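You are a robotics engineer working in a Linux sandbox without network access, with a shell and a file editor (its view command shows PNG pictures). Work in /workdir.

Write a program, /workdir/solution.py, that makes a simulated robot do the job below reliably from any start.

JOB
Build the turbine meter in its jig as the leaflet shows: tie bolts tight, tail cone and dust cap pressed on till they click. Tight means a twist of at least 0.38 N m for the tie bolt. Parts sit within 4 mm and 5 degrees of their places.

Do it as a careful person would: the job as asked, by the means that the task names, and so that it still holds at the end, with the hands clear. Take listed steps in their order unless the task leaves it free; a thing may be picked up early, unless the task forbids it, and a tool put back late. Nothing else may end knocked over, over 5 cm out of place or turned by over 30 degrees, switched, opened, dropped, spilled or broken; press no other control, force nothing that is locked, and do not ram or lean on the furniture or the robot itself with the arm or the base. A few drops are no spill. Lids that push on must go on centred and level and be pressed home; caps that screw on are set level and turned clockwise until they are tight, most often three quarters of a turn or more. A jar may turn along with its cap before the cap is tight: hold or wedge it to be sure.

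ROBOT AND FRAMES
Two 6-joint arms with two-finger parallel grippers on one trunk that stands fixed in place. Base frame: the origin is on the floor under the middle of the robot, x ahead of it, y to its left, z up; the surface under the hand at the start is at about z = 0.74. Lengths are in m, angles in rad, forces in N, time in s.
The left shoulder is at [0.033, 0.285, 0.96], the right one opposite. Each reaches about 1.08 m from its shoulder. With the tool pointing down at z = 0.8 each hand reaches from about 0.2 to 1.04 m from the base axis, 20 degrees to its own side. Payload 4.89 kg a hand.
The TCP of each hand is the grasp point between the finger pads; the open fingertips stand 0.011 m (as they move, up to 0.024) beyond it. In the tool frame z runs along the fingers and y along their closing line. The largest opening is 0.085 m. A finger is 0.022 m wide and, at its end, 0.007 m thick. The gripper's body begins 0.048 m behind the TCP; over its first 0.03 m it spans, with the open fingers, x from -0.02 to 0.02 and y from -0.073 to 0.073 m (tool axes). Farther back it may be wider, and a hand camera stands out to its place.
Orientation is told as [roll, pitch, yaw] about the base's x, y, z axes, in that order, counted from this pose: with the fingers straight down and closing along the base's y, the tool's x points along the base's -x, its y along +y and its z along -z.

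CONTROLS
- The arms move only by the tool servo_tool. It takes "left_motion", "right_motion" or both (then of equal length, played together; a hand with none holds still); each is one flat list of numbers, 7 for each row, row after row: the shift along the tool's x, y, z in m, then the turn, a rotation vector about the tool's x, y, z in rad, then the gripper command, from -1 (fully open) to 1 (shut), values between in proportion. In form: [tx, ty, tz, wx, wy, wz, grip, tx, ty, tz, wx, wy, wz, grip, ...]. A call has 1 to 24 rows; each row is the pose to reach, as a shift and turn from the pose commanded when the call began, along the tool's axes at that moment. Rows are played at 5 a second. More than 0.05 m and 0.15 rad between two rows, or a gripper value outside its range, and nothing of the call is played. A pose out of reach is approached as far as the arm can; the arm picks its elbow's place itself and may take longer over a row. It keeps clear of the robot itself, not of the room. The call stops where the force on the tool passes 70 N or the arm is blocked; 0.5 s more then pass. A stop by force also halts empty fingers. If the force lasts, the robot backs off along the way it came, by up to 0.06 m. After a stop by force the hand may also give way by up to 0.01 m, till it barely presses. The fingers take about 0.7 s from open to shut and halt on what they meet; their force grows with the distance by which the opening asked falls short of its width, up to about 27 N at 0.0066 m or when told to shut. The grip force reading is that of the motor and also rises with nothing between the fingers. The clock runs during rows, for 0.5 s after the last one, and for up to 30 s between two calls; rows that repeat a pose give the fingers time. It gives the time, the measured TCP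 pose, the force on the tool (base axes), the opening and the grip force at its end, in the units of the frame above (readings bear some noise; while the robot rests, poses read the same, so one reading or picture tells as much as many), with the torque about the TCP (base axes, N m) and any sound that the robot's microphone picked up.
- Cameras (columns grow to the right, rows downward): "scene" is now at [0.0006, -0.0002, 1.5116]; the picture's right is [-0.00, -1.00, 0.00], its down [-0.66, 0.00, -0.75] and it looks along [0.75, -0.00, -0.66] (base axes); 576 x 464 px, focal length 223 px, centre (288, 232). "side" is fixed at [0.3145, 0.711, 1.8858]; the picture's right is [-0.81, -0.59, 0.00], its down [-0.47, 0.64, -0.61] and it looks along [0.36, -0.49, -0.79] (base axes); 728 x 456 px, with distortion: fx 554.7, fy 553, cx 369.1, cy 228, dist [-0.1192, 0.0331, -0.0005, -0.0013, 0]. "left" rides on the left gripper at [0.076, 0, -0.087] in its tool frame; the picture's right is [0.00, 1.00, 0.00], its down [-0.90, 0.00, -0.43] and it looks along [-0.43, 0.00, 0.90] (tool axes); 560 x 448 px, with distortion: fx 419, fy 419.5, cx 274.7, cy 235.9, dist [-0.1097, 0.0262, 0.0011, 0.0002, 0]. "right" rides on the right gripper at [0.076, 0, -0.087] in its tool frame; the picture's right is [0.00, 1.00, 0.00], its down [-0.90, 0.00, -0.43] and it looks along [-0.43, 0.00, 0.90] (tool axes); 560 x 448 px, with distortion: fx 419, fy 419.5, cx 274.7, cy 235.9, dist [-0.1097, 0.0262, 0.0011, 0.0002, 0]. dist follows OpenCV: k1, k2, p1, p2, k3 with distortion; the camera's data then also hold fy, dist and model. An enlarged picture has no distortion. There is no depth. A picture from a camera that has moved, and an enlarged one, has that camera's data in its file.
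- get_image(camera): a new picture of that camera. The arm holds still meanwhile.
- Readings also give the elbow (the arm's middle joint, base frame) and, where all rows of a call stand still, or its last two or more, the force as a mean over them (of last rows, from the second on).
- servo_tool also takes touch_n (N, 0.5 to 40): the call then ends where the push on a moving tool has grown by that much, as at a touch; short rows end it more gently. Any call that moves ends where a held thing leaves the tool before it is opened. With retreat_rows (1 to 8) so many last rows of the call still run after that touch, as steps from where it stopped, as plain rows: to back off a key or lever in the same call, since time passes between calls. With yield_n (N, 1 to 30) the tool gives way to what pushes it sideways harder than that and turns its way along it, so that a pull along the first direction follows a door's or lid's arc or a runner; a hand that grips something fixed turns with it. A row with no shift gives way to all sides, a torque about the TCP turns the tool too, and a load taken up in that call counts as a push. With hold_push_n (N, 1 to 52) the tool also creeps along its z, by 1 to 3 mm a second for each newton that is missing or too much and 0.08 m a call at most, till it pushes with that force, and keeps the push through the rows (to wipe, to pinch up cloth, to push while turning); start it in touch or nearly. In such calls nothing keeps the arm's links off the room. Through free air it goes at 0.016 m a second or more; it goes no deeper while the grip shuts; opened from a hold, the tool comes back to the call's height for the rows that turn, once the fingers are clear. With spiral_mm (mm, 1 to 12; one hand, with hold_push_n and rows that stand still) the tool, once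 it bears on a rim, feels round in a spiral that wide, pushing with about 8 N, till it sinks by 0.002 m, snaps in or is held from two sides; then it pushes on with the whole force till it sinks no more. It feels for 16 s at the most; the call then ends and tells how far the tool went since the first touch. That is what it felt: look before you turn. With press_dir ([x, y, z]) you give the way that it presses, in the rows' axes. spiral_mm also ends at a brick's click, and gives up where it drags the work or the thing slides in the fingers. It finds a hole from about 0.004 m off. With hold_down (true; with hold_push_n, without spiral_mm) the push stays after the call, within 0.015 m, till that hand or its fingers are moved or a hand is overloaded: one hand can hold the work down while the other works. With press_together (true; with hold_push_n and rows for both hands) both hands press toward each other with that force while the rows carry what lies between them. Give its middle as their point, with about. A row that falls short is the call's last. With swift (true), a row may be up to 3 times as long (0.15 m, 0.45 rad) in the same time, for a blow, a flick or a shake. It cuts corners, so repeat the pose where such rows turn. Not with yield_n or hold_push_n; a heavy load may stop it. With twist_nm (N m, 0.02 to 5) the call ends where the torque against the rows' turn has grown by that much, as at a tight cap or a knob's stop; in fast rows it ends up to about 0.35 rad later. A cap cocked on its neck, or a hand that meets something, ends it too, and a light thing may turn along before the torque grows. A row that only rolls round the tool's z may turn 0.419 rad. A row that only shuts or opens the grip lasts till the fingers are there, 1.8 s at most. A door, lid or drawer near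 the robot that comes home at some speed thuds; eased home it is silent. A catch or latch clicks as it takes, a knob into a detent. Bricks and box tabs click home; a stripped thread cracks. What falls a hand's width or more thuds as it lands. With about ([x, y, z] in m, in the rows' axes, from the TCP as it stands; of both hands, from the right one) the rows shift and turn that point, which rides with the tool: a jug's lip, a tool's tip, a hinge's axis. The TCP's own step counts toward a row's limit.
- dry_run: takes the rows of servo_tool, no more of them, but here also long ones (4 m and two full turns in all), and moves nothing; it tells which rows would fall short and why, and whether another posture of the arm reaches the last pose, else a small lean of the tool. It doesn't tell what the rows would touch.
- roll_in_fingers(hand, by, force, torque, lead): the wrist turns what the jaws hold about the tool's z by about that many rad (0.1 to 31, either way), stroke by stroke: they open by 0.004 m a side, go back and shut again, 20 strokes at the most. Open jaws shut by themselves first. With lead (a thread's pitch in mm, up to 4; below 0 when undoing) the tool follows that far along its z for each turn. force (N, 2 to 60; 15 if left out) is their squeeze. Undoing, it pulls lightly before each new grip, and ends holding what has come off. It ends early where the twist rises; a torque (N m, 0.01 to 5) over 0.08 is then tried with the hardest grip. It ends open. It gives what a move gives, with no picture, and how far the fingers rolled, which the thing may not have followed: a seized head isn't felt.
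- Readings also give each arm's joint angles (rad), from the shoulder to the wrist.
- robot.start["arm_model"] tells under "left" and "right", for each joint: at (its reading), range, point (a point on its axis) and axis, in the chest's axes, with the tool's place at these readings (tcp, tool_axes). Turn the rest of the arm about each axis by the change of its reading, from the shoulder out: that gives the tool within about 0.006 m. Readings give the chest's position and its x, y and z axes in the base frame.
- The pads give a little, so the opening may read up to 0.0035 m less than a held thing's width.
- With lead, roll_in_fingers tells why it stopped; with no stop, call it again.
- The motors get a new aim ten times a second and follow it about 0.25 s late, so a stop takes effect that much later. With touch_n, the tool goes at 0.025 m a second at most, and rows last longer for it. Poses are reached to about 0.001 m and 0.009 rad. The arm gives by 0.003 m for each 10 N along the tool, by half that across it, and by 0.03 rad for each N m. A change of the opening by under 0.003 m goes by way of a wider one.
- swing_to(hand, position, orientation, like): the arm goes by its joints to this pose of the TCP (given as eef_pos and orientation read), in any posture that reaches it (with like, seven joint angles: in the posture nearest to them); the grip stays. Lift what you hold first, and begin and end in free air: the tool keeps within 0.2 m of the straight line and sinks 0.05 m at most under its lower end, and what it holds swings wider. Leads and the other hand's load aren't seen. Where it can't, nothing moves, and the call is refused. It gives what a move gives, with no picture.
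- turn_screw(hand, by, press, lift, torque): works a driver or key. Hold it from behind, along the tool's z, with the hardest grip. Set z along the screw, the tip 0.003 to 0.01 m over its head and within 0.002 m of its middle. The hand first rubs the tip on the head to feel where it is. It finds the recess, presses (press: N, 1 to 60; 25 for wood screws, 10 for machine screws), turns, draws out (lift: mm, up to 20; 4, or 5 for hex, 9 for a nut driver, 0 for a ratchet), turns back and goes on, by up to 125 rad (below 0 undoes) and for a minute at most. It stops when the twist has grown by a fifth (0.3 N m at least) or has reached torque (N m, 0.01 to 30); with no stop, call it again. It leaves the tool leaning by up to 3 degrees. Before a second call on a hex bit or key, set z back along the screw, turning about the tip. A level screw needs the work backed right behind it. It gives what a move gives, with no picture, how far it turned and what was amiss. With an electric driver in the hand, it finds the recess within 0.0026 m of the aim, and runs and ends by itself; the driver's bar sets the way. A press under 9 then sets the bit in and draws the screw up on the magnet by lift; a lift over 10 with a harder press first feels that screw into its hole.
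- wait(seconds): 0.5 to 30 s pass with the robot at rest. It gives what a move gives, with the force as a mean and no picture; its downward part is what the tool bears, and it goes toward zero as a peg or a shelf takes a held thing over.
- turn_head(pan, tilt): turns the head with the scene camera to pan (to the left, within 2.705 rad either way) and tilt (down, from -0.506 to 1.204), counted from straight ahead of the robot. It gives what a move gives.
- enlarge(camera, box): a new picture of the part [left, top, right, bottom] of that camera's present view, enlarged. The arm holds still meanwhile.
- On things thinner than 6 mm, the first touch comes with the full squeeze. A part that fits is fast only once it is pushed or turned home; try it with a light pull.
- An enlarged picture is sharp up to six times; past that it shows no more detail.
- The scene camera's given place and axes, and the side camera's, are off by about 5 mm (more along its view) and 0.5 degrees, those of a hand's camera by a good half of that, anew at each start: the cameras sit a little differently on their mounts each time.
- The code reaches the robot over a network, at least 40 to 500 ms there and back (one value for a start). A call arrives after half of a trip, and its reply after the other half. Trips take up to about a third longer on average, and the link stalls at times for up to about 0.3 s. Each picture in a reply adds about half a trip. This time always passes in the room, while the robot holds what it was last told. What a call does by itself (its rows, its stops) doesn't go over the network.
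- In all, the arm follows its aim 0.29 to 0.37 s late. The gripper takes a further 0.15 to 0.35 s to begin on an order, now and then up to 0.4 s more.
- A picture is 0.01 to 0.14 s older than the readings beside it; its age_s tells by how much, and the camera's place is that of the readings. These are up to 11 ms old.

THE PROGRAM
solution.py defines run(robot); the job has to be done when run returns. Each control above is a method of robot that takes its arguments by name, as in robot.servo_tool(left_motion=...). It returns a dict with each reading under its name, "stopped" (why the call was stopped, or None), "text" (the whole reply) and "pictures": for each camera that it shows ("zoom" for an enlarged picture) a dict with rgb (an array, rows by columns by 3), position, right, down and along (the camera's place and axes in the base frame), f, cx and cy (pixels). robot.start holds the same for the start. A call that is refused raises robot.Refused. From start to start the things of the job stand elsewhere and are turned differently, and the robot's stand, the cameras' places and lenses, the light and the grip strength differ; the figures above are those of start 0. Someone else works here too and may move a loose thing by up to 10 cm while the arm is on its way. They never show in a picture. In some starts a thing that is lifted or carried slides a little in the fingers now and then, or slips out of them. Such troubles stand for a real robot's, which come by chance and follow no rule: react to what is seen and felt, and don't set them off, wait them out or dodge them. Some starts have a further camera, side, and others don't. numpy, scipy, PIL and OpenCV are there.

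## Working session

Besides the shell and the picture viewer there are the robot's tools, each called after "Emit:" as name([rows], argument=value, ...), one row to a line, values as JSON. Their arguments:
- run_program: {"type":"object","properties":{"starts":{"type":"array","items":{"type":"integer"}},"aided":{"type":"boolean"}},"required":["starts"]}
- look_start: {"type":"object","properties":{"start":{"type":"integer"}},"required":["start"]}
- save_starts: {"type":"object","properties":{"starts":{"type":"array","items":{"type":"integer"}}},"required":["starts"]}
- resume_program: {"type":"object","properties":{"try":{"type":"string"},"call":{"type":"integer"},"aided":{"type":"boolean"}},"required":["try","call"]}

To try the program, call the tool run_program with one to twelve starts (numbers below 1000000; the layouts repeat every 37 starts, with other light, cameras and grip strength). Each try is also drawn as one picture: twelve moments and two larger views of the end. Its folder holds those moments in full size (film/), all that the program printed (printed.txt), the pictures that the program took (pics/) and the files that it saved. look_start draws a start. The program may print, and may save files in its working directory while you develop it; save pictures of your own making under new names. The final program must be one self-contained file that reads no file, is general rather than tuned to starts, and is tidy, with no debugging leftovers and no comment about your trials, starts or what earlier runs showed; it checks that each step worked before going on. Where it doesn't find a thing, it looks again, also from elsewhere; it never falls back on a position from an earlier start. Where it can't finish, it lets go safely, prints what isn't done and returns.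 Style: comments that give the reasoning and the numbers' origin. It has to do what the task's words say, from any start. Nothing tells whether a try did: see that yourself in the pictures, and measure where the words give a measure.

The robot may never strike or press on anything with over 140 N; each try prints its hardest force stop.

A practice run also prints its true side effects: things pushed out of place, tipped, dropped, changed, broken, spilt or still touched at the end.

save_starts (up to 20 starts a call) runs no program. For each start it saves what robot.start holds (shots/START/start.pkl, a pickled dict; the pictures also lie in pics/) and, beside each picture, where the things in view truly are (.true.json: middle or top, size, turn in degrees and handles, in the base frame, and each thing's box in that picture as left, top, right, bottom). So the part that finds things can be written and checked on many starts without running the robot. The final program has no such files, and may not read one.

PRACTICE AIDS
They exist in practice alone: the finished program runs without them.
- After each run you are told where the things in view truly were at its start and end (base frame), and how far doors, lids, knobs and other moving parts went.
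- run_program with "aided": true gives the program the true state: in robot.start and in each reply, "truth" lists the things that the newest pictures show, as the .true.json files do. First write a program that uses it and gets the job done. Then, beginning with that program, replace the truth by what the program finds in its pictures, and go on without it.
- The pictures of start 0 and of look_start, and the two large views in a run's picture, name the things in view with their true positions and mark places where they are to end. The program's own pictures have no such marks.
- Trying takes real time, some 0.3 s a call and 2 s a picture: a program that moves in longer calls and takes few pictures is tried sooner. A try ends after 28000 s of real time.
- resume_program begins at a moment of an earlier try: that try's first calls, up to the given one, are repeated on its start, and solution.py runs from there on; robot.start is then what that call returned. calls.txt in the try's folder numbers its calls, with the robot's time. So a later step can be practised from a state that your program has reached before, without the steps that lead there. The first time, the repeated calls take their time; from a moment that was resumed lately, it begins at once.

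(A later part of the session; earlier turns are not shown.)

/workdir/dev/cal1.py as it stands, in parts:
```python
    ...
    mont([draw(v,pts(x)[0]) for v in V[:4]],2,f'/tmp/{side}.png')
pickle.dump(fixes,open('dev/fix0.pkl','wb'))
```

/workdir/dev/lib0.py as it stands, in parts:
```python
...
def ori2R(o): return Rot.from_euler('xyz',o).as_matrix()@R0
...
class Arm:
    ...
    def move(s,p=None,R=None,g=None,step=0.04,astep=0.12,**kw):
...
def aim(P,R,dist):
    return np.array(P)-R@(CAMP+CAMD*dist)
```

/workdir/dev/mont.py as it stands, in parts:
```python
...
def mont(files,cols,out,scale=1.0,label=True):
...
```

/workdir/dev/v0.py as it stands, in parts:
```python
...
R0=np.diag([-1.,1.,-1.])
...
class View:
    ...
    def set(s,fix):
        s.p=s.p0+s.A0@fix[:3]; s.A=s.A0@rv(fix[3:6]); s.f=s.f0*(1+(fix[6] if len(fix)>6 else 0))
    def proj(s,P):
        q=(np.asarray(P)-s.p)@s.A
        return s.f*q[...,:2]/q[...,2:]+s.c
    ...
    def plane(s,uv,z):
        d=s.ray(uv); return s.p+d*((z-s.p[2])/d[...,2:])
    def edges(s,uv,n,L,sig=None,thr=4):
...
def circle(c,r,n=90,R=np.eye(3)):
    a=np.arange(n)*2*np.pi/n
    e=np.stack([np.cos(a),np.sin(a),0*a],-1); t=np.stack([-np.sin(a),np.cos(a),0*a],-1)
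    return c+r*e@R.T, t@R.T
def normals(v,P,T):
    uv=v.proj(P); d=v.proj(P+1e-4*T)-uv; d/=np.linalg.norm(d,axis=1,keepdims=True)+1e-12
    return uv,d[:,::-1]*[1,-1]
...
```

```bash
cd /workdir && python3 - <<'E'
import sys; sys.path.insert(0,'dev')
from v0 import *
np.set_printoptions(suppress=True,precision=2,linewidth=150)
log=pickle.load(open('runs/006_start0/calib0.pkl','rb'))
for side in ('left','right'):
    L=[l for l in log if l['side']==side]; V=[View(l['pic']) for l in L]
    M=Rot.from_matrix(np.array([l['R'].T@v.A0 for l,v in zip(L,V)])).mean().as_matrix(); print(np.round(M,4).tolist())
    A=np.concatenate([np.c_[l['R'],np.eye(3)] for l in L]); b=np.concatenate([v.p0-l['p'] for l,v in zip(L,V)])
    x=np.linalg.lstsq(A,b,rcond=None)[0]; print(side,x*1000,(A@x-b).std()*1000)
    for l,v in zip(L,V):
        Rt=v.A0@M.T; pt=v.p0-Rt@[0.076,0,-0.087]
        print(l['tag'],(pt-l['p'])*1000,Rot.from_matrix(Rt@l['R'].T).as_rotvec()*1000,(pt-l['cmd'][0])*1000) if l['tag'] in('gaskets','jig','spool','carrier','bolts','cone') else 0
import glob
for s in range(12):
    d=pickle.load(open(f'shots/{s}/start.pkl','rb'))
    for side in('left','right'):
        c=d['pictures'][side]; print(s,side,(c['position']-R0@[0.076,0,-0.087]-d[side+'_eef_pos'])*1000,(np.array(d['arm_model'][side]['tcp'])+[0,0,0.96]-d[side+'_eef_pos'])*1000,c['cx'],c['cy'],c['dist'],end=' | ')
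    print()
E
```

```text
[[0.0009, -0.9027, -0.4302], [1.0, 0.0007, 0.0007], [-0.0003, -0.4302, 0.9027]]
left [ 76.33   0.02 -86.78   0.93  -0.33   0.01] 0.18502281874353332
gaskets [ 0.9  -0.09 -0.3 ] [-0.05  0.02  0.17] [ 0.4  -0.39  0.2 ]
gaskets [ 0.62 -0.15 -0.1 ] [-0.93 -0.59  0.16] [ 0.46 -0.35 -0.81]
gaskets [ 0.75 -0.11 -0.09] [-0.46  0.47  0.22] [ 0.38 -0.01 -0.14]
gaskets [ 0.94 -0.45 -0.12] [ 1.06 -0.14 -0.02] [ 0.63 -0.57 -0.36]
gaskets [ 0.81 -0.12 -0.58] [-0.22  0.59  0.09] [ 0.89 -0.1  -0.02]
gaskets [ 0.97 -0.56 -0.39] [1.28 0.18 0.15] [ 1.2  -0.36 -0.93]
gaskets [ 0.59  0.04 -0.41] [-0.    1.53 -0.3 ] [0.86 0.14 0.06]
gaskets [ 1.13 -0.7   0.04] [ 1.29 -0.27  0.69] [ 0.76 -0.37 -0.3 ]
jig [ 0.58 -0.22 -0.1 ] [-0.92 -0.64  0.94] [ 1.28 -0.32  0.58]
jig [ 0.79 -0.94  0.18] [ 1.1  -0.09 -0.22] [ 0.88 -1.1  -0.19]
jig [ 0.7  -0.29 -0.4 ] [0.81 0.23 0.95] [ 0.46 -0.26 -0.06]
spool [ 0.28 -0.2  -0.06] [ 0.09 -0.63  0.56] [ 1.15 -0.4  -2.48]
spool [ 0.79 -0.23 -0.62] [-0.32 -0.51 -0.49] [ 0.58 -0.75 -0.86]
spool [ 0.84 -0.22 -0.32] [1.22 0.04 0.04] [ 0.83 -1.03 -1.78]
carrier [ 0.42 -0.57 -0.19] [-1.11  0.86  0.08] [ 1.28 -0.37  0.19]
carrier [ 0.84 -0.23 -0.4 ] [ 0.29 -0.51  0.54] [-0.07  0.26  0.16]
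carrier [ 0.69 -0.19 -0.35] [ 0.29 -0.52 -0.33] [ 0.88 -0.21  0.3 ]
[[0.0012, -0.9028, -0.43], [1.0, 0.0008, 0.0012], [-0.0007, -0.43, 0.9028]]
right [ 76.31  -0.05 -86.82   0.22  -0.48  -0.46] 0.14649671701024639
gaskets [-0.3  -0.46 -0.7 ] [-0.53 -0.   -0.15] [ 0.7  -1.86  0.2 ]
gaskets [-0.19 -0.35 -0.42] [-0.64 -0.08  0.23] [-32.15  -0.85   4.76]
gaskets [ 0.14 -0.68 -0.94] [-0.06  0.79  0.09] [-26.63  -0.38 -16.98]
gaskets [ 0.2  -0.56 -0.74] [-0.63 -1.07  0.93] [-31.02  -0.38   0.22]
gaskets [ 0.2  -0.12 -0.8 ] [-0.69  0.15  0.84] [-30.11  -0.2   -0.44]
gaskets [-0.02 -0.91 -0.58] [ 0.47 -1.11 -0.49] [-25.29  -1.31   3.58]
gaskets [ 0.04 -0.44 -0.75] [-0.72  1.17  0.33] [-23.48  -0.64  -3.78]
jig [ 0.16 -0.57 -0.62] [ 0.6  -0.59 -0.26] [-26.04  -1.17   7.26]
jig [ 0.25 -0.66 -0.82] [-0.07 -0.63  0.62] [-27.46  -0.72  13.02]
jig [ 0.21 -0.55 -1.1 ] [ 0.82 -0.44 -0.04] [-25.73  -1.11  -3.66]
cone [-0.22 -0.41 -0.59] [-1.3  -0.45  0.13] [-27.97   0.49   2.86]
cone [ 0.02 -0.86 -0.68] [-0.29 -0.11 -1.28] [-23.45  -0.72  -8.89]
cone [ 0.16 -0.32 -0.71] [0.88 0.06 1.14] [-22.3   -0.24 -22.44]
bolts [-0.19 -0.6  -0.53] [0.09 0.64 0.33] [-61.62  -4.2   13.7 ]
bolts [ 0.25 -0.63 -0.95] [0.   1.04 0.74] [-54.89  -3.86  -5.06]
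bolts [ 0.3  -0.45 -0.77] [ 0.23 -0.69 -0.33] [-47.82  -3.33 -19.05]
bolts [ 0.08 -0.64 -0.44] [-0.34  0.59 -0.66] [-60.67  -4.75  17.85]
0 left [ 0.4 -0.3 -0.3] [-0.1  0.  -0.1] 274.7 235.9 [-0.11  0.03  0.    0.    0.  ] | 0 right [ 0.  -0.4 -0.6] [0.1 0.  0.1] 274.7 235.9 [-0.11  0.03  0.    0.    0.  ] | 
1 left [-1.6  0.  -0.4] [0. 0. 0.] 274.7 235.9 [-0.11  0.03  0.    0.    0.  ] | 1 right [-0.8  0.4 -0.6] [0.  0.  0.1] 274.7 235.9 [-0.11  0.03  0.    0.    0.  ] | 
2 left [-1.3 -0.5  0. ] [0.2 0.  0. ] 274.7 235.9 [-0.11  0.03  0.    0.    0.  ] | 2 right [-0.8  0.2 -0.9] [ 0.1 -0.1 -0.1] 274.7 235.9 [-0.11  0.03  0.    0.    0.  ] | 
3 left [-1.  -1.3  0. ] [ 0.1 -0.3  0.2] 274.7 235.9 [-0.11  0.03  0.    0.    0.  ] | 3 right [-1.1  0.  -0.8] [-0.4 -0.2 -0.1] 274.7 235.9 [-0.11  0.03  0.    0.    0.  ] | 
4 left [ 0.9  0.1 -0.2] [-0.1  0.   0.1] 274.7 235.9 [-0.11  0.03  0.    0.    0.  ] | 4 right [ 0.3 -0.6 -1. ] [ 0.2  0.1 -0.1] 274.7 235.9 [-0.11  0.03  0.    0.    0.  ] | 
5 left [ 0.   1.7 -0.2] [-0.1  0.3  0. ] 274.7 235.9 [-0.11  0.03  0.    0.    0.  ] | 5 right [ 0.4  0.6 -0.8] [-0.1  0.  -0. ] 274.7 235.9 [-0.11  0.03  0.    0.    0.  ] | 
6 left [-0.6  1.4 -0.2] [0.1 0.1 0. ] 274.7 235.9 [-0.11  0.03  0.    0.    0.  ] | 6 right [ 0.2  0.8 -1.1] [ 0.1  0.1 -0.1] 274.7 235.9 [-0.11  0.03  0.    0.    0.  ] | 
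7 left [-0.2  1.5  0. ] [-0.1  0.   0. ] 274.7 235.9 [-0.11  0.03  0.    0.    0.  ] | 7 right [ 0.8  0.3 -0.8] [ 0.2 -0.2  0. ] 274.7 235.9 [-0.11  0.03  0.    0.    0.  ] | 
8 left [ 0.7  0.4 -0.3] [ 0.1  0.  -0.1] 274.7 235.9 [-0.11  0.03  0.    0.    0.  ] | 8 right [ 0.4 -0.2 -1. ] [ 0.   0.  -0.3] 274.7 235.9 [-0.11  0.03  0.    0.    0.  ] | 
9 left [-0.8 -1.3 -0.2] [ 0.  -0.2 -0.1] 274.7 235.9 [-0.11  0.03  0.    0.    0.  ] | 9 right [-1.1 -0.3 -0.8] [-0.2  0.1  0. ] 274.7 235.9 [-0.11  0.03  0.    0.    0.  ] | 
10 left [ 0.4  1.1 -0.3] [ 0.2  0.  -0.1] 274.7 235.9 [-0.11  0.03  0.    0.    0.  ] | 10 right [ 0.2 -0.1 -0.7] [0. 0. 0.] 274.7 235.9 [-0.11  0.03  0.    0.    0.  ] | 
11 left [ 0.3 -1.1 -0.1] [ 0.   0.  -0.1] 274.7 235.9 [-0.11  0.03  0.    0.    0.  ] | 11 right [-0.7 -0.5 -1. ] [0. 0. 0.] 274.7 235.9 [-0.11  0.03  0.    0.    0.  ] | 
```

```bash
cd /workdir && cat > dev/cal2.py <<'E'
import sys; sys.path.insert(0,'dev')
from v0 import *; from mont import mont
np.set_printoptions(suppress=True,precision=2,linewidth=150)
log=pickle.load(open('runs/006_start0/calib0.pkl','rb'))
fixes=pickle.load(open('dev/fix0.pkl','rb'))
G=np.array([[0.705,0.073],[0.705,0.155],[0.787,0.073],[0.787,0.155]])
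s_,c_=np.sin(np.radians(25.47)),np.cos(np.radians(25.47))
M0=np.array([[0,-c_,-s_],[1,0,0],[0,-s_,c_]])
for side in('left','right'):
  for mode in('pic','read','readpos_picrot','mix'):
   for ff in (1e6,0):
    L=[l for l in log if l['side']==side and l['tag']=='gaskets']
    V=[View(l['pic']) for l in L]
    x=np.r_[fixes[side],G.ravel(),0.761,0.025,0.02]
    def pts(x):
        out=[circle(np.r_[x[7+2*j:9+2*j],x[15]],r,60) for j in range(4) for r in x[16:18]]
        return np.concatenate([o[0] for o in out]),np.concatenate([o[1] for o in out])
    off=np.mean([v.p0-l['p']-l['R']@[0.076,0,-0.087] for l,v in zip(L,V)],0)
    for l,v in zip(L,V):
        if mode=='read': v.A0=l['R']@M0; v.p0=l['p']+l['R']@[0.076,0,-0.087]
        if mode=='readpos_picrot': v.p0=l['p']+v.A0@M0.T@[0.076,0,-0.087]
        if mode=='mix':
            v.A0=Rot.from_matrix([v.A0,l['R']@M0]).mean().as_matrix(); v.p0=(v.p0-off+l['p']+l['R']@[0.076,0,-0.087])/2
    for Lw in(5,3,2,1.5,1.5):
        M=[]
        for v in V:
            v.set(x[:7]); uv,n=normals(v,*pts(x)); d,ok,_=v.edges(uv,n,Lw); M.append((uv+d[:,None]*n,n,ok))
        def res(x):
            P=pts(x)[0]; out=[]
            for v,(q,n,ok) in zip(V,M):
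                v.set(x[:7]); out.append(((v.proj(P)-q)*n).sum(1)[ok])
            return np.concatenate(out+[[x[6]*ff]])
        s=least_squares(res,x,loss='cauchy',f_scale=0.3,x_scale=1e-3,diff_step=None); x=s.x
    sh=[]
    for v,(q,n,ok) in zip(V,M):
        v.set(x[:7]); r=((v.proj(pts(x)[0])-q)*n).sum(1); o=ok&(abs(r)<1.2)
        sh.append(np.linalg.lstsq(n[o],r[o],rcond=None)[0]*0.28/v.f*1000)
    print(side,mode,x[:7]*1000,(x[7:15].reshape(4,2)-G).mean(0)*1000,x[15:]*1000,'med %.3f shift %.3f'%(np.median(np.abs(s.fun)),np.std(sh)))
E
python3 dev/cal2.py
```

```text
left pic [-0.45 -0.8  -3.34 -5.21 -7.17  2.24 -0.  ] [ 0.87 -0.27] [760.75  24.94  19.92] med 0.248 shift 0.063
left pic [-0.46 -0.78 -3.39 -5.13 -7.18  2.28 -2.35] [ 0.87 -0.26] [760.76  24.99  19.97] med 0.244 shift 0.063
left read [-1.11 -1.89 -4.12 -8.73 -4.61 -0.38  0.  ] [-0.04 -0.17] [761.06  25.01  19.98] med 0.240 shift 0.046
left read [-1.1  -1.9  -4.06 -8.76 -4.61 -0.61  2.41] [-0.04 -0.16] [761.05  24.94  19.93] med 0.240 shift 0.046
left readpos_picrot [-1.17 -1.85 -3.52 -7.78 -4.3  -0.84  0.  ] [-0.11 -0.07] [760.76  24.97  19.95] med 0.218 shift 0.047
left readpos_picrot [-1.15 -1.88 -3.52 -7.89 -4.35 -0.9   3.46] [-0.11 -0.07] [760.73  24.89  19.89] med 0.215 shift 0.046
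left mix [-0.8  -1.36 -3.46 -7.   -5.83  0.82  0.  ] [-0.01 -0.07] [761.03  24.95  19.94] med 0.192 shift 0.031
left mix [-0.8  -1.36 -3.48 -7.   -5.84  0.86  0.17] [-0.01 -0.07] [761.03  24.94  19.94] med 0.194 shift 0.031
right pic [-2.95  1.21 -3.91 -5.65 -0.39  5.7   0.  ] [ 0.3  -0.35] [760.22  25.09  19.9 ] med 0.325 shift 0.114
right pic [-2.94  1.21 -3.92 -5.65 -0.41  5.65  0.95] [ 0.29 -0.35] [760.22  25.07  19.88] med 0.325 shift 0.113
right read [-3.38  1.59 -5.03 -3.06  1.79  1.68 -0.  ] [0.06 0.09] [760.75  25.19  19.95] med 0.307 shift 0.101
right read [-3.49  1.49 -4.63 -3.45  2.11  1.38 -7.28] [0.08 0.09] [760.77  25.33  20.07] med 0.302 shift 0.101
right readpos_picrot [-3.19  1.24 -3.86 -3.95  0.86  2.96 -0.  ] [0.1  0.09] [760.55  25.1   19.92] med 0.261 shift 0.071
right readpos_picrot [-3.19  1.25 -3.8  -3.97  0.81  2.93 -3.5 ] [0.12 0.09] [760.56  25.18  19.99] med 0.260 shift 0.071
right mix [-3.29  1.29 -4.53 -4.62  1.2   2.99 -0.  ] [0.17 0.14] [760.79  25.15  19.94] med 0.287 shift 0.103
right mix [-3.32  1.24 -4.69 -4.8   1.25  3.05 -3.3 ] [0.19 0.14] [760.8   25.24  20.02] med 0.284 shift 0.104
```

```bash
cd /workdir && cat > dev/geo.py <<'E'
import sys; sys.path.insert(0,'dev')
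from v0 import *; from mont import mont
np.set_printoptions(suppress=True,precision=2,linewidth=150)
log=pickle.load(open('runs/006_start0/calib0.pkl','rb'))
s_,c_=np.sin(np.radians(25.47)),np.cos(np.radians(25.47))
M0=np.array([[0,-c_,-s_],[1,0,0],[0,-s_,c_]])
FIX={'left':np.array([-0.8,-1.36,-3.46,-7.,-5.83,0.82,0])/1000,'right':np.array([-3.25,1.27,-4.1,-4.3,1.0,2.99,0])/1000}
def views(tag,side=None):
    out=[]
    for l in log:
        if l['tag']==tag and side in(None,l['side']):
            v=View(l['pic']); v.A0=Rot.from_matrix([v.A0,l['R']@M0]).mean().as_matrix(); v.p0=l['p']+v.A0@M0.T@[0.076,0,-0.087]; v.set(FIX[l['side']]); out.append(v)
            v.gx=cv2.Sobel(v.img,-1,1,0)/8; v.gy=cv2.Sobel(v.img,-1,0,1)/8
    return out
def rh(V,c,rs,hs,n=48):
    out=np.zeros((len(hs),len(rs)))
    a=np.arange(n)*2*np.pi/n; e=np.stack([np.cos(a),np.sin(a),0*a],-1); t=np.stack([-np.sin(a),np.cos(a),0*a],-1)
    for v in V:
        P=np.array(c)+rs[None,:,None,None]*e+hs[:,None,None,None]*np.array([0,0,1.]); sh=P.shape[:3]
        uv,nn=normals(v,P.reshape(-1,3),np.broadcast_to(t,P.shape).reshape(-1,3))
        uv=uv.reshape(-1,n,2).astype(np.float32); nn=nn.reshape(-1,n,2)
        o=[]
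        for k in range(0,len(uv),30000):
            gx=cv2.remap(v.gx,uv[k:k+30000],None,1); gy=cv2.remap(v.gy,uv[k:k+30000],None,1); m=nn[k:k+30000]
            g=np.linalg.norm(gx*m[...,:1]+gy*m[...,1:],axis=-1); al=np.sqrt((gx**2+gy**2).sum(-1))
            o.append(((g/(al+1e-6))**8*np.sqrt(g)).mean(1))
        out+=np.concatenate(o).reshape(sh[:2])
    return out/len(V)
if __name__=='__main__':
    from scipy.ndimage import maximum_filter
    T={'spool':((0.7,0.297,0.748),27,42),'carrier':((0.743,0.388,0.74),27,66),'straightener':((0.909,0.137,0.748),18,32),'flange':((0.947,0.293,0.748),28,38),'gasket':((0.705,0.155,0.748),27,15),
    'housing':((0.725,-0.229,0.748),31,62),'cone':((0.753,-0.45,0.74),10,20),'bearing':((0.798,-0.136,0.748),10,10),'rotor':((0.946,-0.182,0.748),16,16),'jig':((0.795,-0.025,0.748),28,26),'cap':((0.935,-0.085,0.748),25,18),'collar':((0.687,-0.4,0.748),31,16)}
    for name,(c,R,H) in T.items():
        if len(sys.argv)>1 and name not in sys.argv: continue
        V=views(name); c=np.array(c)
        if name in('jig','cap'):
            v=V[0]; print(name,v.plane([280,224],0.765))
        sp=25 if name in('jig','cap') else 0
        # centre search
        best=None
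        for step,m in ([(2,8)] if sp else [])+[(0.5,3),(0.15,3)]:
            sc={}
            for i in range(-m,m+1):
                for j in range(-m,m+1):
                    cc=c+[i*step/1000,j*step/1000,0]
                    if best is None: sc[i,j]=rh(V,cc,np.arange(R*0.5,R,0.7)/1000,np.arange(H*0.4,H,1.)/1000,16).max()
                    else: sc[i,j]=rh(V,cc,best[0]+np.arange(-1,1.01,0.2)/1000,best[1]+np.arange(-1.5,1.51,0.3)/1000).max()
            i,j=max(sc,key=sc.get); c=c+[i*step/1000,j*step/1000,0]
            rs,hs=np.arange(R*0.3,R,0.2)/1000,np.arange(-1,H,0.3)/1000; A=rh(V,c,rs,hs); k=np.unravel_index(A.argmax(),A.shape); best=rs[k[1]],hs[k[0]]
        rs,hs=np.arange(1,R,0.1)/1000,np.arange(-1,H,0.15)/1000; A=rh(V,c,rs,hs)
        pk=np.argwhere((A==maximum_filter(A,(13,7)))); pk=sorted(pk,key=lambda k:-A[tuple(k)])[:14]
        print(name,c*1000,' '.join('(r%.1f h%.1f s%.1f)'%(rs[k[1]]*1000,hs[k[0]]*1000,A[tuple(k)]) for k in pk),flush=True)
E
time python3 dev/geo.py
```

```text
spool [699.95 296.85 748.  ] (r16.2 h39.5 s7.9) (r17.0 h40.3 s5.8) (r19.0 h38.9 s5.6) (r17.7 h40.4 s4.8) (r25.0 h29.9 s4.5) (r16.4 h29.9 s3.6) (r17.6 h38.2 s3.5) (r17.7 h29.0 s2.8) (r19.0 h30.4 s2.7) (r18.7 h41.2 s2.7) (r25.0 h0.5 s2.6) (r25.0 h9.8 s2.6) (r19.1 h32.8 s2.4) (r25.1 h7.0 s2.4)
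carrier [741.95 388.05 740.  ] (r16.1 h24.5 s3.9) (r18.2 h23.3 s3.8) (r16.8 h25.1 s3.7) (r15.9 h15.1 s3.1) (r24.0 h22.7 s3.1) (r15.7 h16.1 s3.1) (r17.8 h26.0 s2.9) (r17.6 h14.5 s2.9) (r18.6 h26.5 s2.9) (r16.3 h13.4 s2.8) (r14.9 h21.2 s2.7) (r16.4 h32.8 s2.6) (r17.1 h9.4 s2.5) (r14.5 h22.6 s2.5)
straightener [908.7  136.85 748.  ] (r14.4 h30.2 s6.2) (r15.8 h29.6 s5.8) (r8.0 h30.2 s4.4) (r7.0 h30.2 s4.4) (r15.7 h0.8 s2.9) (r14.3 h28.3 s2.2) (r1.4 h22.1 s2.1) (r6.6 h26.5 s2.1) (r1.5 h24.5 s2.0) (r3.4 h20.5 s2.0) (r1.1 h23.6 s2.0) (r5.1 h24.5 s2.0) (r8.5 h31.9 s2.0) (r14.5 h-0.7 s2.0)
flange [948.2 291.5 748. ] (r8.0 h36.2 s2.0) (r7.2 h33.2 s1.8) (r5.9 h-0.8 s1.7) (r5.3 h-0.5 s1.6) (r1.0 h2.2 s1.6) (r24.4 h36.1 s1.5) (r3.7 h3.4 s1.5) (r11.6 h35.0 s1.5) (r24.1 h37.9 s1.5) (r6.4 h30.7 s1.4) (r3.8 h31.7 s1.4) (r9.9 h34.1 s1.4) (r21.5 h37.9 s1.4) (r12.4 h37.9 s1.4)
gasket [704.95 155.05 748.  ] (r18.5 h12.8 s6.0) (r20.1 h13.3 s5.9) (r25.0 h13.1 s5.8) (r19.5 h12.8 s5.1) (r17.0 h14.3 s4.1) (r19.4 h10.9 s3.0) (r25.1 h9.5 s2.7) (r20.8 h11.5 s2.4) (r24.2 h0.7 s1.9) (r24.9 h1.0 s1.9) (r23.6 h0.5 s1.9) (r21.4 h14.5 s1.7) (r21.8 h-0.7 s1.7) (r20.5 h8.9 s1.7)
housing [ 725.55 -228.8   748.  ] (r29.1 h9.2 s5.8) (r16.4 h59.2 s5.7) (r16.3 h9.4 s5.0) (r17.1 h59.9 s4.8) (r17.9 h59.9 s4.7) (r19.3 h58.9 s4.4) (r18.1 h58.0 s3.8) (r29.4 h6.4 s3.3) (r28.5 h6.4 s2.8) (r25.2 h49.0 s2.7) (r19.1 h50.0 s2.7) (r25.2 h9.8 s2.3) (r18.1 h49.1 s2.1) (r16.5 h50.0 s1.9)
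cone [ 752.8  -450.15  740.  ] (r8.2 h8.0 s2.2) (r8.2 h0.2 s2.1) (r6.6 h14.9 s2.0) (r5.8 h15.7 s1.8) (r8.1 h11.2 s1.6) (r9.1 h8.5 s1.6) (r6.5 h6.5 s1.4) (r6.1 h6.8 s1.4) (r1.0 h4.4 s1.3) (r2.0 h18.4 s1.1) (r2.8 h2.8 s1.1) (r4.5 h6.1 s1.1) (r2.6 h18.1 s1.1) (r2.7 h5.2 s1.0)
bearing [ 797.85 -136.    748.  ] (r2.7 h7.3 s6.1) (r8.0 h7.9 s5.3) (r3.8 h8.3 s4.9) (r4.8 h8.3 s4.7) (r6.6 h8.3 s4.7) (r4.3 h6.1 s2.5) (r2.6 h5.2 s2.5) (r8.1 h0.2 s2.3) (r2.1 h5.6 s2.3) (r5.7 h5.8 s2.3) (r2.0 h9.4 s2.2) (r2.5 h2.9 s1.9) (r9.7 h1.3 s1.9) (r1.3 h5.9 s1.9)
rotor [ 945.95 -181.85  748.  ] (r2.7 h13.3 s5.6) (r8.0 h13.9 s5.0) (r3.8 h14.3 s4.7) (r2.5 h10.9 s1.9) (r2.0 h11.2 s1.7) (r1.7 h8.8 s1.6) (r2.3 h8.3 s1.6) (r15.3 h1.1 s1.6) (r2.0 h15.5 s1.6) (r1.3 h11.6 s1.5) (r4.7 h12.1 s1.5) (r1.2 h9.1 s1.5) (r4.2 h10.0 s1.3) (r5.4 h6.8 s1.3)
jig [ 0.8  -0.03  0.77]
jig [788.65 -41.5  748.  ] (r24.0 h13.7 s3.3) (r21.2 h22.7 s2.5) (r21.0 h19.9 s2.4) (r22.7 h19.3 s2.4) (r22.1 h24.7 s2.3) (r21.4 h13.7 s2.1) (r21.4 h12.5 s2.1) (r20.5 h11.3 s2.0) (r15.3 h13.0 s2.0) (r22.3 h8.8 s2.0) (r22.2 h10.4 s2.0) (r14.5 h20.9 s2.0) (r15.9 h13.0 s2.0) (r16.4 h11.3 s2.0)
cap [ 0.93 -0.09  0.77]
cap [938.   -76.85 748.  ] (r22.9 h13.4 s4.9) (r22.9 h-0.4 s1.7) (r23.6 h0.2 s1.7) (r19.3 h9.7 s1.2) (r1.2 h0.5 s1.2) (r2.0 h0.4 s0.9) (r24.9 h4.4 s0.9) (r24.6 h7.0 s0.8) (r20.8 h7.1 s0.8) (r16.8 h8.3 s0.7) (r1.7 h2.0 s0.7) (r15.5 h7.6 s0.7) (r17.6 h6.4 s0.7) (r20.1 h-1.0 s0.7)
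collar [ 687.55 -400.05  748.  ] (r9.6 h7.4 s1.4) (r11.3 h6.2 s1.1) (r19.1 h14.0 s1.1) (r1.3 h11.3 s1.1) (r11.9 h5.8 s1.1) (r13.1 h5.0 s1.1) (r19.1 h15.7 s1.0) (r11.8 h8.3 s1.0) (r29.8 h14.9 s1.0) (r7.2 h6.1 s1.0) (r8.6 h9.1 s1.0) (r7.3 h8.5 s1.0) (r29.8 h1.1 s1.0) (r1.0 h3.1 s1.0)
real	1m33.847s
user	1m40.164s
sys	0m21.210s
```

```bash
cd /workdir && cat > dev/geo2.py <<'E'
import sys; sys.path.insert(0,'dev')
from geo import *
def ortho(v,c,half,z,res=0.25,grid=10):
    n=int(2*half/res); s=(np.arange(n)-n/2)*res/1000
    P=np.stack([c[0]-s[:,None]+0*s[None],c[1]-s[None]+0*s[:,None],np.full((n,n),z)],-1)
    im=cv2.remap(v.rgb[...,::-1],v.proj(P).astype(np.float32),None,cv2.INTER_CUBIC).copy()
    for k in range(-int(half//grid),int(half//grid)+1):
        u=int(n/2+k*grid/res)
        if 0<=u<n: im[u,::4]=(0,255,255) if k else (0,0,255); im[::4,u]=(0,255,255) if k else (0,0,255)
    return im
if __name__=='__main__':
    V=views('jig'); B=views('bolts'); F=views('flange')
    mont([ortho(V[1],(0.8,-0.03),60,0.760),ortho(V[5],(0.8,-0.03),60,0.760),ortho(F[0],(0.947,0.293),60,0.762)]+[ortho(B[0],(0.88,-0.325),80,0.765,1/3),ortho(B[3],(0.88,-0.325),80,0.765,1/3),B[2].rgb[:,40:520,::-1]],3,'/tmp/m.png')
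E
python3 dev/geo2.py
```

```text
(no output)
```

View /tmp/m.png

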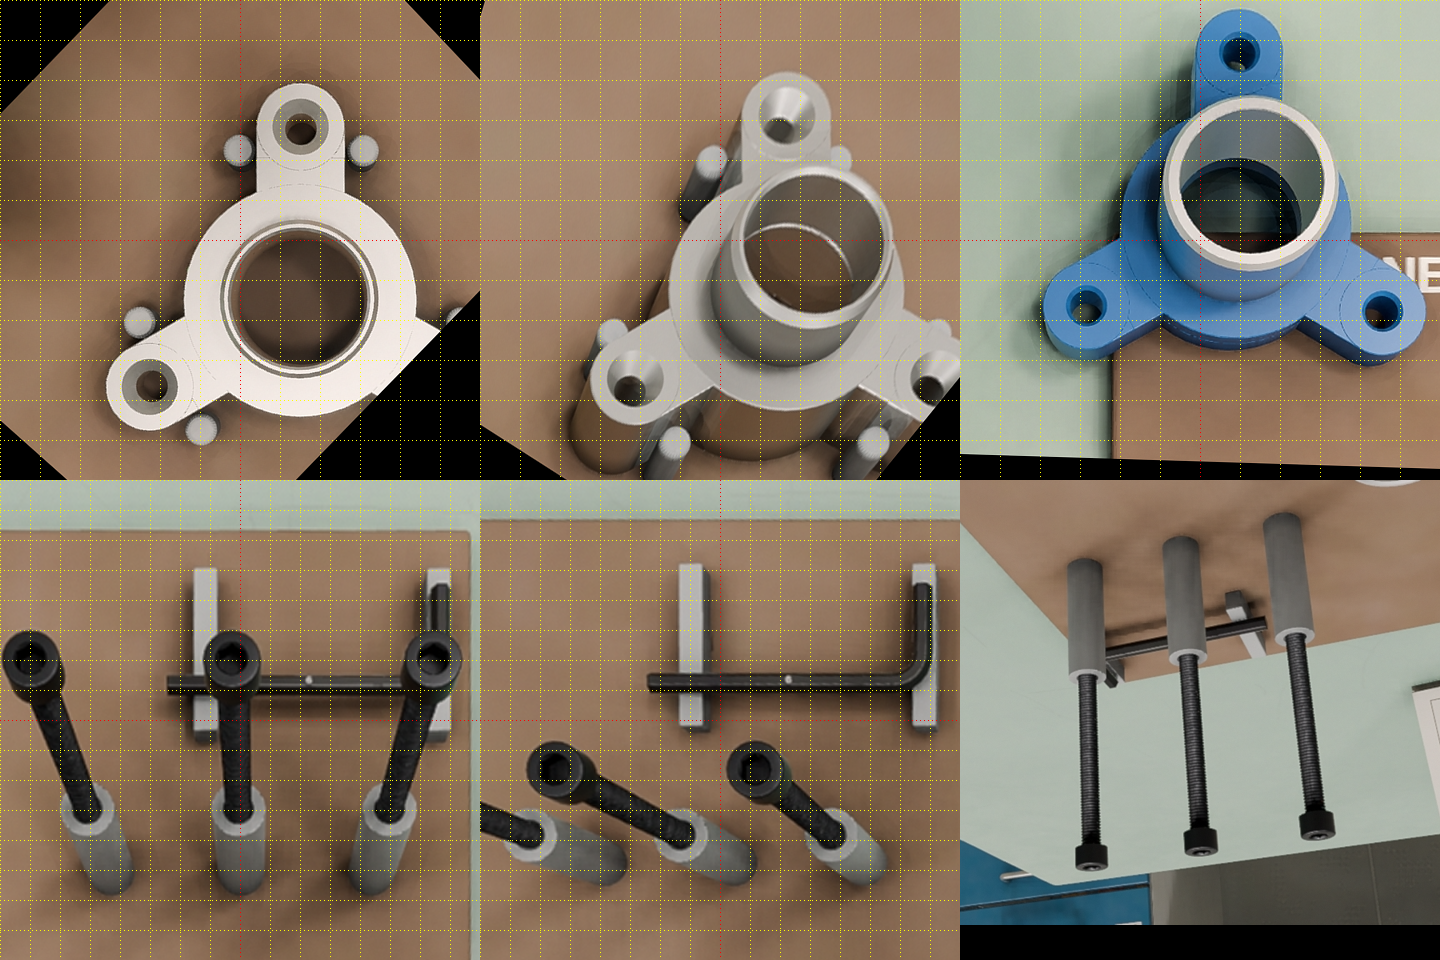

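```bash
cd /workdir && cat dev/lib0.py > solution.py; cat >> solution.py <<'E'
import pickle,time
def run(robot):
    a=Arm(robot,'right'); b=Arm(robot,'left'); log=[]
    def sync(arm,r): arm.p=np.array(r[arm.side+'_eef_pos']); arm.R=ori2R(r[arm.side+'_orientation'])
    def go(arm,p,R=None,g=None,**kw):
        R=arm.R if R is None else R
        r=arm.move(p,R,g,**kw); sync(arm,r)
        print('go',np.round((arm.p-p)*1000,1),np.round(Rot.from_matrix(arm.R@R.T).as_rotvec()*1000),r['clock'],r['stopped'],r[arm.side+'_grip_width'],r[arm.side+'_wrist_force'])
        return r
    t0=time.time()
    D=ori2R([0,0,0])
    go(b,[0.55,0.3,1.2],D)
    go(a,[0.62,-0.05,0.93],ori2R([0,-1.5708,0]))
    R=ori2R([0,0.444,0]); go(b,aim((0.56,-0.05,0.93),R,0.36),R)
    def shot(tag):
        r=robot.wait(seconds=0.5)
        z=robot.enlarge(camera='left',box=[110,100,440,364])['pictures']['zoom']
        log.append(dict(tag=tag,pic=z,r={k:v for k,v in r.items() if k!='pictures'}))
    for g in(-1,-0.2,0.6):
        go(a,a.p,None,g); shot(g)
    go(a,a.p,a.R@Rot.from_rotvec([0,0,1.5708]).as_matrix(),1); shot('side')
    pickle.dump(log,open('hand.pkl','wb'))
    go(b,[0.55,0.3,1.1],D)
    go(a,[0.7,-0.1,0.95],D)
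    for g in (1,0.6,0.2,-0.2,-0.6,-1):
        P=np.array([0.70,-0.11,0.78])
        go(a,P,D,g);go(a,P,D,g)
        r=go(a,P-[0,0,0.03],D,step=0.002,touch_n=2)
        print(g,r['right_grip_width'],r['right_eef_pos'],r['right_wrist_force']);
        if g==1: print(r['text'])
    for P in ([0.8,-0.1,0.9],[0.85,-0.2,0.82]):
        P=np.array(P)
        for k in range(3): go(a,P,D)
        go(a,P-[0,0,0.01],D);go(a,P-[0,0,0.02],D);go(a,P+[0.0005,0,-0.02],D);go(a,P+[0.0005,0.0005,-0.02],D)
    print(time.time()-t0)
E
```

```text
(no output)
```

Emit:
run_program(starts=[0,37])

```text
start 0: the program ran to its end; ended at 74 s after 49 calls; force stops 0; side effects: none; picture: runs/007_start0/film.png
truly, at the start (base frame, m): green gasket middle [0.705, 0.155, 0.759], turned -90.0 degrees; green gasket middle [0.705, 0.073, 0.759], turned -90.0 degrees; green gasket middle [0.787, 0.155, 0.759], turned -90.0 degrees; green gasket middle [0.787, 0.073, 0.759], turned -90.0 degrees; inlet spool middle [0.7, 0.297, 0.768], turned 18.0 degrees; flow straightener middle [0.909, 0.137, 0.763], turned 146.0 degrees; shaft carrier middle [0.743, 0.388, 0.772], turned -89.0 degrees; ball bearing middle [0.649, 0.23, 0.748], turned -86.0 degrees; ball bearing middle [0.798, -0.136, 0.752], turned 86.0 degrees; rotor middle [0.946, -0.182, 0.755], turned -176.0 degrees; clear housing middle [0.725, -0.229, 0.778], turned -117.0 degrees; pick-up collar middle [0.687, -0.4, 0.755], turned -162.0 degrees; outlet flange middle [0.947, 0.293, 0.766], turned 29.0 degrees; tail cone middle [0.753, -0.45, 0.749], turned -80.0 degrees; tie bolt middle [0.835, -0.28, 0.817], turned -90.0 degrees; tie bolt middle [0.835, -0.325, 0.817], turned -90.0 degrees
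truly, at the end (base frame, m): green gasket middle [0.705, 0.155, 0.759], turned -90.0 degrees; green gasket middle [0.705, 0.073, 0.759], turned -90.0 degrees; green gasket middle [0.787, 0.155, 0.759], turned -90.0 degrees; green gasket middle [0.787, 0.073, 0.759], turned -90.0 degrees; inlet spool middle [0.7, 0.297, 0.768], turned 18.0 degrees; flow straightener middle [0.909, 0.137, 0.763], turned 146.0 degrees; shaft carrier middle [0.743, 0.388, 0.772], turned -89.0 degrees; ball bearing middle [0.649, 0.23, 0.748], turned -86.0 degrees; ball bearing middle [0.798, -0.136, 0.752], turned 86.0 degrees; rotor middle [0.946, -0.182, 0.755], turned -176.0 degrees; clear housing middle [0.725, -0.229, 0.778], turned -117.0 degrees; pick-up collar middle [0.687, -0.4, 0.755], turned -162.0 degrees; outlet flange middle [0.947, 0.293, 0.766], turned 29.0 degrees; tail cone middle [0.753, -0.45, 0.749], turned -80.0 degrees; tie bolt middle [0.835, -0.28, 0.817], turned -90.0 degrees; tie bolt middle [0.835, -0.325, 0.817], turned -90.0 degrees
.0338 [0.6, 0.0, 1.0]
go [ 0.3  0.1 21.3] [-2.  0. -3.] 42.4 stopped in row 7 (right hand): the force on the tool changed by as much as was asked; the commanded pose now lies on the row's line, as far along as the tool got 0.0338 [0.4, 0.2, 2.2]
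0.2 0.0338 [0.7003, -0.1099, 0.7713] [0.4, 0.2, 2.2]
go [-0.1  0.1 -0.2] [-2. -2.  5.] 44.0 None 0.0508 [0.3, 0.3, -1.0]
go [-0.1  0.1 -0.3] [-2. -2. -3.] 45.0 None 0.0508 [0.0, 0.1, -0.7]
go [ 0.  -0.7 18.6] [ 0.  0. -3.] 47.2 stopped in row 8 (right hand): the force on the tool changed by as much as was asked; the commanded pose now lies on the row's line, as far along as the tool got 0.0508 [-0.4, -0.3, 0.9]
-0.2 0.0508 [0.7, -0.1107, 0.7686] [-0.4, -0.3, 0.9]
go [-0.4  0.5  0.2] [-2. -0.  5.] 48.8 None 0.0682 [0.0, 0.5, -0.2]
go [0.6 0.7 0.2] [ 7. -0. -3.] 49.8 None 0.0682 [0.1, 0.1, 1.1]
go [ 0.7 -0.2 14.8] [ 0.  0. -4.] 52.5 stopped in row 10 (right hand): the force on the tool changed by as much as was asked; the commanded pose now lies on the row's line, as far along as the tool got 0.0682 [1.0, -0.7, 1.2]
-0.6 0.0682 [0.7007, -0.1102, 0.7648] [1.0, -0.7, 1.2]
go [-0.6 -0.3  0. ] [0. 0. 5.] 54.1 None 0.0851 [0.4, -0.6, -0.2]
go [ 0.5 -0.3  0.1] [ 0.  2. -4.] 55.1 None 0.0851 [0.0, 0.2, 0.3]
go [-0.3  0.6  8.8] [ 0.  0. -4.] 58.5 stopped in row 14 (right hand): the force on the tool changed by as much as was asked; the commanded pose now lies on the row's line, as far along as the tool got 0.0851 [0.5, -0.3, 1.5]
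-1 0.0851 [0.6997, -0.1094, 0.7588] [0.5, -0.3, 1.5]
go [-0.9  0.1 -0.1] [1. 2. 5.] 60.3 None 0.0847 [0.5, 0.0, 0.0]
go [0.3 0.2 0.1] [1. 2. 5.] 61.2 None 0.0847 [0.4, 0.0, -0.4]
go [0.3 0.2 0.1] [ 0.  0. -3.] 62.2 None 0.0847 [-1.1, 0.2, 0.9]
go [ 0.2  0.3 -0.4] [ 0.  2. -3.] 63.2 None 0.0847 [0.3, 0.3, -0.7]
go [ 0.1 -0.9 -0.7] [ 0. -4.  4.] 64.2 None 0.0847 [0.8, -0.3, -0.9]
go [-0.2  0.2  0.4] [ 0. -4.  4.] 65.2 None 0.0847 [0.3, -0.5, 0.6]
go [ 0.7 -0.6  0.6] [ 0.  5. -5.] 66.2 None 0.0847 [-0.1, -0.3, 0.2]
go [-0.2  0.6 -0.4] [ 2. -2. -5.] 67.8 None 0.0852 [-0.3, -0.4, -0.1]
go [ 0.  -0.5  0.4] [ 0. -2.  3.] 68.8 None 0.0852 [-0.1, 0.5, -0.1]
go [-0.6  0.7  0. ] [ 0. -2.  3.] 69.8 None 0.085 [1.3, 0.0, 0.5]
go [ 0.6 -0.2 -0.1] [-7.  7. -4.] 70.7 None 0.0854 [-0.4, 0.6, -1.0]
go [-0.4  0.4  0.1] [ 3. -3. -2.] 71.7 None 0.0847 [-0.3, -0.7, -0.6]
go [ 0.1 -0.1  0.2] [3. 5. 5.] 72.7 None 0.0851 [-0.1, -0.2, 0.6]
go [ 0.1 -0.6  0.2] [-4. -5. -4.] 73.7 None 0.0847 [0.1, -0.1, 0.4]
120.4195008277893

start 37: the program ran to its end; ended at 74 s after 49 calls; force stops 0; side effects: none; picture: runs/007_start37/film.png
truly, at the start (base frame, m): green gasket middle [0.705, 0.155, 0.759], turned -90.0 degrees; green gasket middle [0.705, 0.073, 0.759], turned -90.0 degrees; green gasket middle [0.787, 0.155, 0.759], turned -90.0 degrees; green gasket middle [0.787, 0.073, 0.759], turned -90.0 degrees; inlet spool middle [0.7, 0.297, 0.768], turned 18.0 degrees; flow straightener middle [0.909, 0.137, 0.763], turned 146.0 degrees; shaft carrier middle [0.743, 0.388, 0.772], turned -89.0 degrees; ball bearing middle [0.649, 0.23, 0.748], turned -86.0 degrees; ball bearing middle [0.798, -0.136, 0.752], turned 86.0 degrees; rotor middle [0.946, -0.182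, 0.755], turned -176.0 degrees; clear housing middle [0.725, -0.229, 0.778], turned -117.0 degrees; pick-up collar middle [0.687, -0.4, 0.755], turned -162.0 degrees; outlet flange middle [0.947, 0.293, 0.766], turned 29.0 degrees; tail cone middle [0.753, -0.45, 0.749], turned -80.0 degrees; tie bolt middle [0.835, -0.28, 0.817], turned -90.0 degrees; tie bolt middle [0.835, -0.325, 0.817], turned -90.0 degrees
truly, at the end (base frame, m): green gasket middle [0.705, 0.155, 0.759], turned -90.0 degrees; green gasket middle [0.705, 0.073, 0.759], turned -90.0 degrees; green gasket middle [0.787, 0.155, 0.759], turned -90.0 degrees; green gasket middle [0.787, 0.073, 0.759], turned -90.0 degrees; inlet spool middle [0.7, 0.297, 0.768], turned 18.0 degrees; flow straightener middle [0.909, 0.137, 0.763], turned 146.0 degrees; shaft carrier middle [0.743, 0.388, 0.772], turned -89.0 degrees; ball bearing middle [0.649, 0.23, 0.748], turned -86.0 degrees; ball bearing middle [0.798, -0.136, 0.752], turned 87.0 degrees; rotor middle [0.946, -0.182, 0.755], turned -176.0 degrees; clear housing middle [0.725, -0.229, 0.778], turned -117.0 degrees; pick-up collar middle [0.687, -0.4, 0.755], turned -162.0 degrees; outlet flange middle [0.947, 0.293, 0.766], turned 29.0 degrees; tail cone middle [0.753, -0.45, 0.749], turned -80.0 degrees; tie bolt middle [0.835, -0.28, 0.817], turned -90.0 degrees; tie bolt middle [0.835, -0.325, 0.817], turned -90.0 degrees
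.  2.] 40.6 None 0.0339 [0.3, -0.4, 0.3]
go [-0.2  0.5 21.4] [ 7. -2.  2.] 42.7 stopped in row 7 (right hand): the force on the tool changed by as much as was asked; the commanded pose now lies on the row's line, as far along as the tool got 0.0339 [0.3, -0.4, 0.7]
0.2 0.0339 [0.6998, -0.1095, 0.7714] [0.3, -0.4, 0.7]
go [-0.3 -0.6 -0.5] [-2. -2.  2.] 44.4 None 0.051 [0.2, 0.0, 0.2]
go [-0.3 -0.6 -0.5] [-2. -2. -7.] 45.4 None 0.051 [-0.4, 0.2, 0.0]
go [ 0.   0.2 18.9] [ 0.  0. -4.] 47.6 stopped in row 8 (right hand): the force on the tool changed by as much as was asked; the commanded pose now lies on the row's line, as far along as the tool got 0.051 [-0.5, -0.2, -0.1]
-0.2 0.051 [0.7, -0.1098, 0.7689] [-0.5, -0.2, -0.1]
go [0.8 0.  0.3] [ 0. -1.  5.] 49.3 None 0.0677 [0.2, -0.1, -0.7]
go [-0.1  0.2  0.2] [ 0.  0. -4.] 50.4 None 0.0677 [-0.3, -0.2, 0.5]
go [-0.3  0.3 14.7] [ 0.  0. -4.] 53.0 stopped in row 10 (right hand): the force on the tool changed by as much as was asked; the commanded pose now lies on the row's line, as far along as the tool got 0.0677 [-0.2, -0.1, 0.7]
-0.6 0.0677 [0.6997, -0.1097, 0.7647] [-0.2, -0.1, 0.7]
go [0.7 0.1 0.8] [0. 0. 5.] 54.7 None 0.085 [0.2, 0.5, 1.2]
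go [-0.5  0.1 -0.5] [ 0.  0. -4.] 55.7 None 0.085 [-0.3, -0.1, -0.3]
go [-0.9 -1.2  8.9] [ 0.  0. -4.] 58.9 stopped in row 13 (right hand): the force on the tool changed by as much as was asked; the commanded pose now lies on the row's line, as far along as the tool got 0.0852 [0.0, 1.2, 0.4]
-1 0.0852 [0.6991, -0.1112, 0.7589] [0.0, 1.2, 0.4]
go [0.8 0.4 1.1] [-0.  2.  5.] 60.6 None 0.0851 [0.3, -0.2, -0.1]
go [1.  1.6 0.3] [0. 0. 5.] 61.6 None 0.0851 [0.6, 0.3, 0.3]
go [-0.2 -0.4  0.3] [ 0.  0. -4.] 62.6 None 0.0851 [-0.3, 0.0, 0.3]
go [-1.1 -0.5 -1.4] [ 0.  0. -4.] 63.6 None 0.0851 [0.0, -0.2, -0.1]
go [0.2 0.4 0. ] [0. 0. 5.] 64.7 None 0.0851 [0.3, 0.3, 0.1]
go [-0.4  0.2  0.3] [ 0.  0. -3.] 65.7 None 0.0851 [-0.2, -0.1, 0.9]
go [ 0.6 -0.5 -0.7] [ 0.  0. -3.] 66.7 None 0.0851 [0.2, -0.4, 0.9]
go [1.  0.3 0.7] [2. 1. 5.] 68.3 None 0.0851 [-0.3, 0.1, 0.6]
go [ 0.4  0.5 -0.3] [0. 0. 5.] 69.3 None 0.0851 [-0.1, -0.3, 0.6]
go [-0.9 -0.3 -0.5] [ 0.  0. -4.] 70.3 None 0.0851 [0.3, 0.4, 0.7]
go [0.4 0.5 0.2] [ 0.  0. -4.] 71.3 None 0.0851 [-0.3, 0.3, -0.5]
go [-1.1 -0.1  0.5] [0. 0. 5.] 72.3 None 0.0851 [0.0, 0.2, -0.2]
go [ 0.1  0.2 -0.9] [ 0.  0. -3.] 73.3 None 0.0851 [0.2, -0.7, -0.9]
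go [ 0.1 -0.4  0.4] [ 0.  0. -3.] 74.3 None 0.0851 [-1.1, 0.3, 0.6]
120.16031503677368
```

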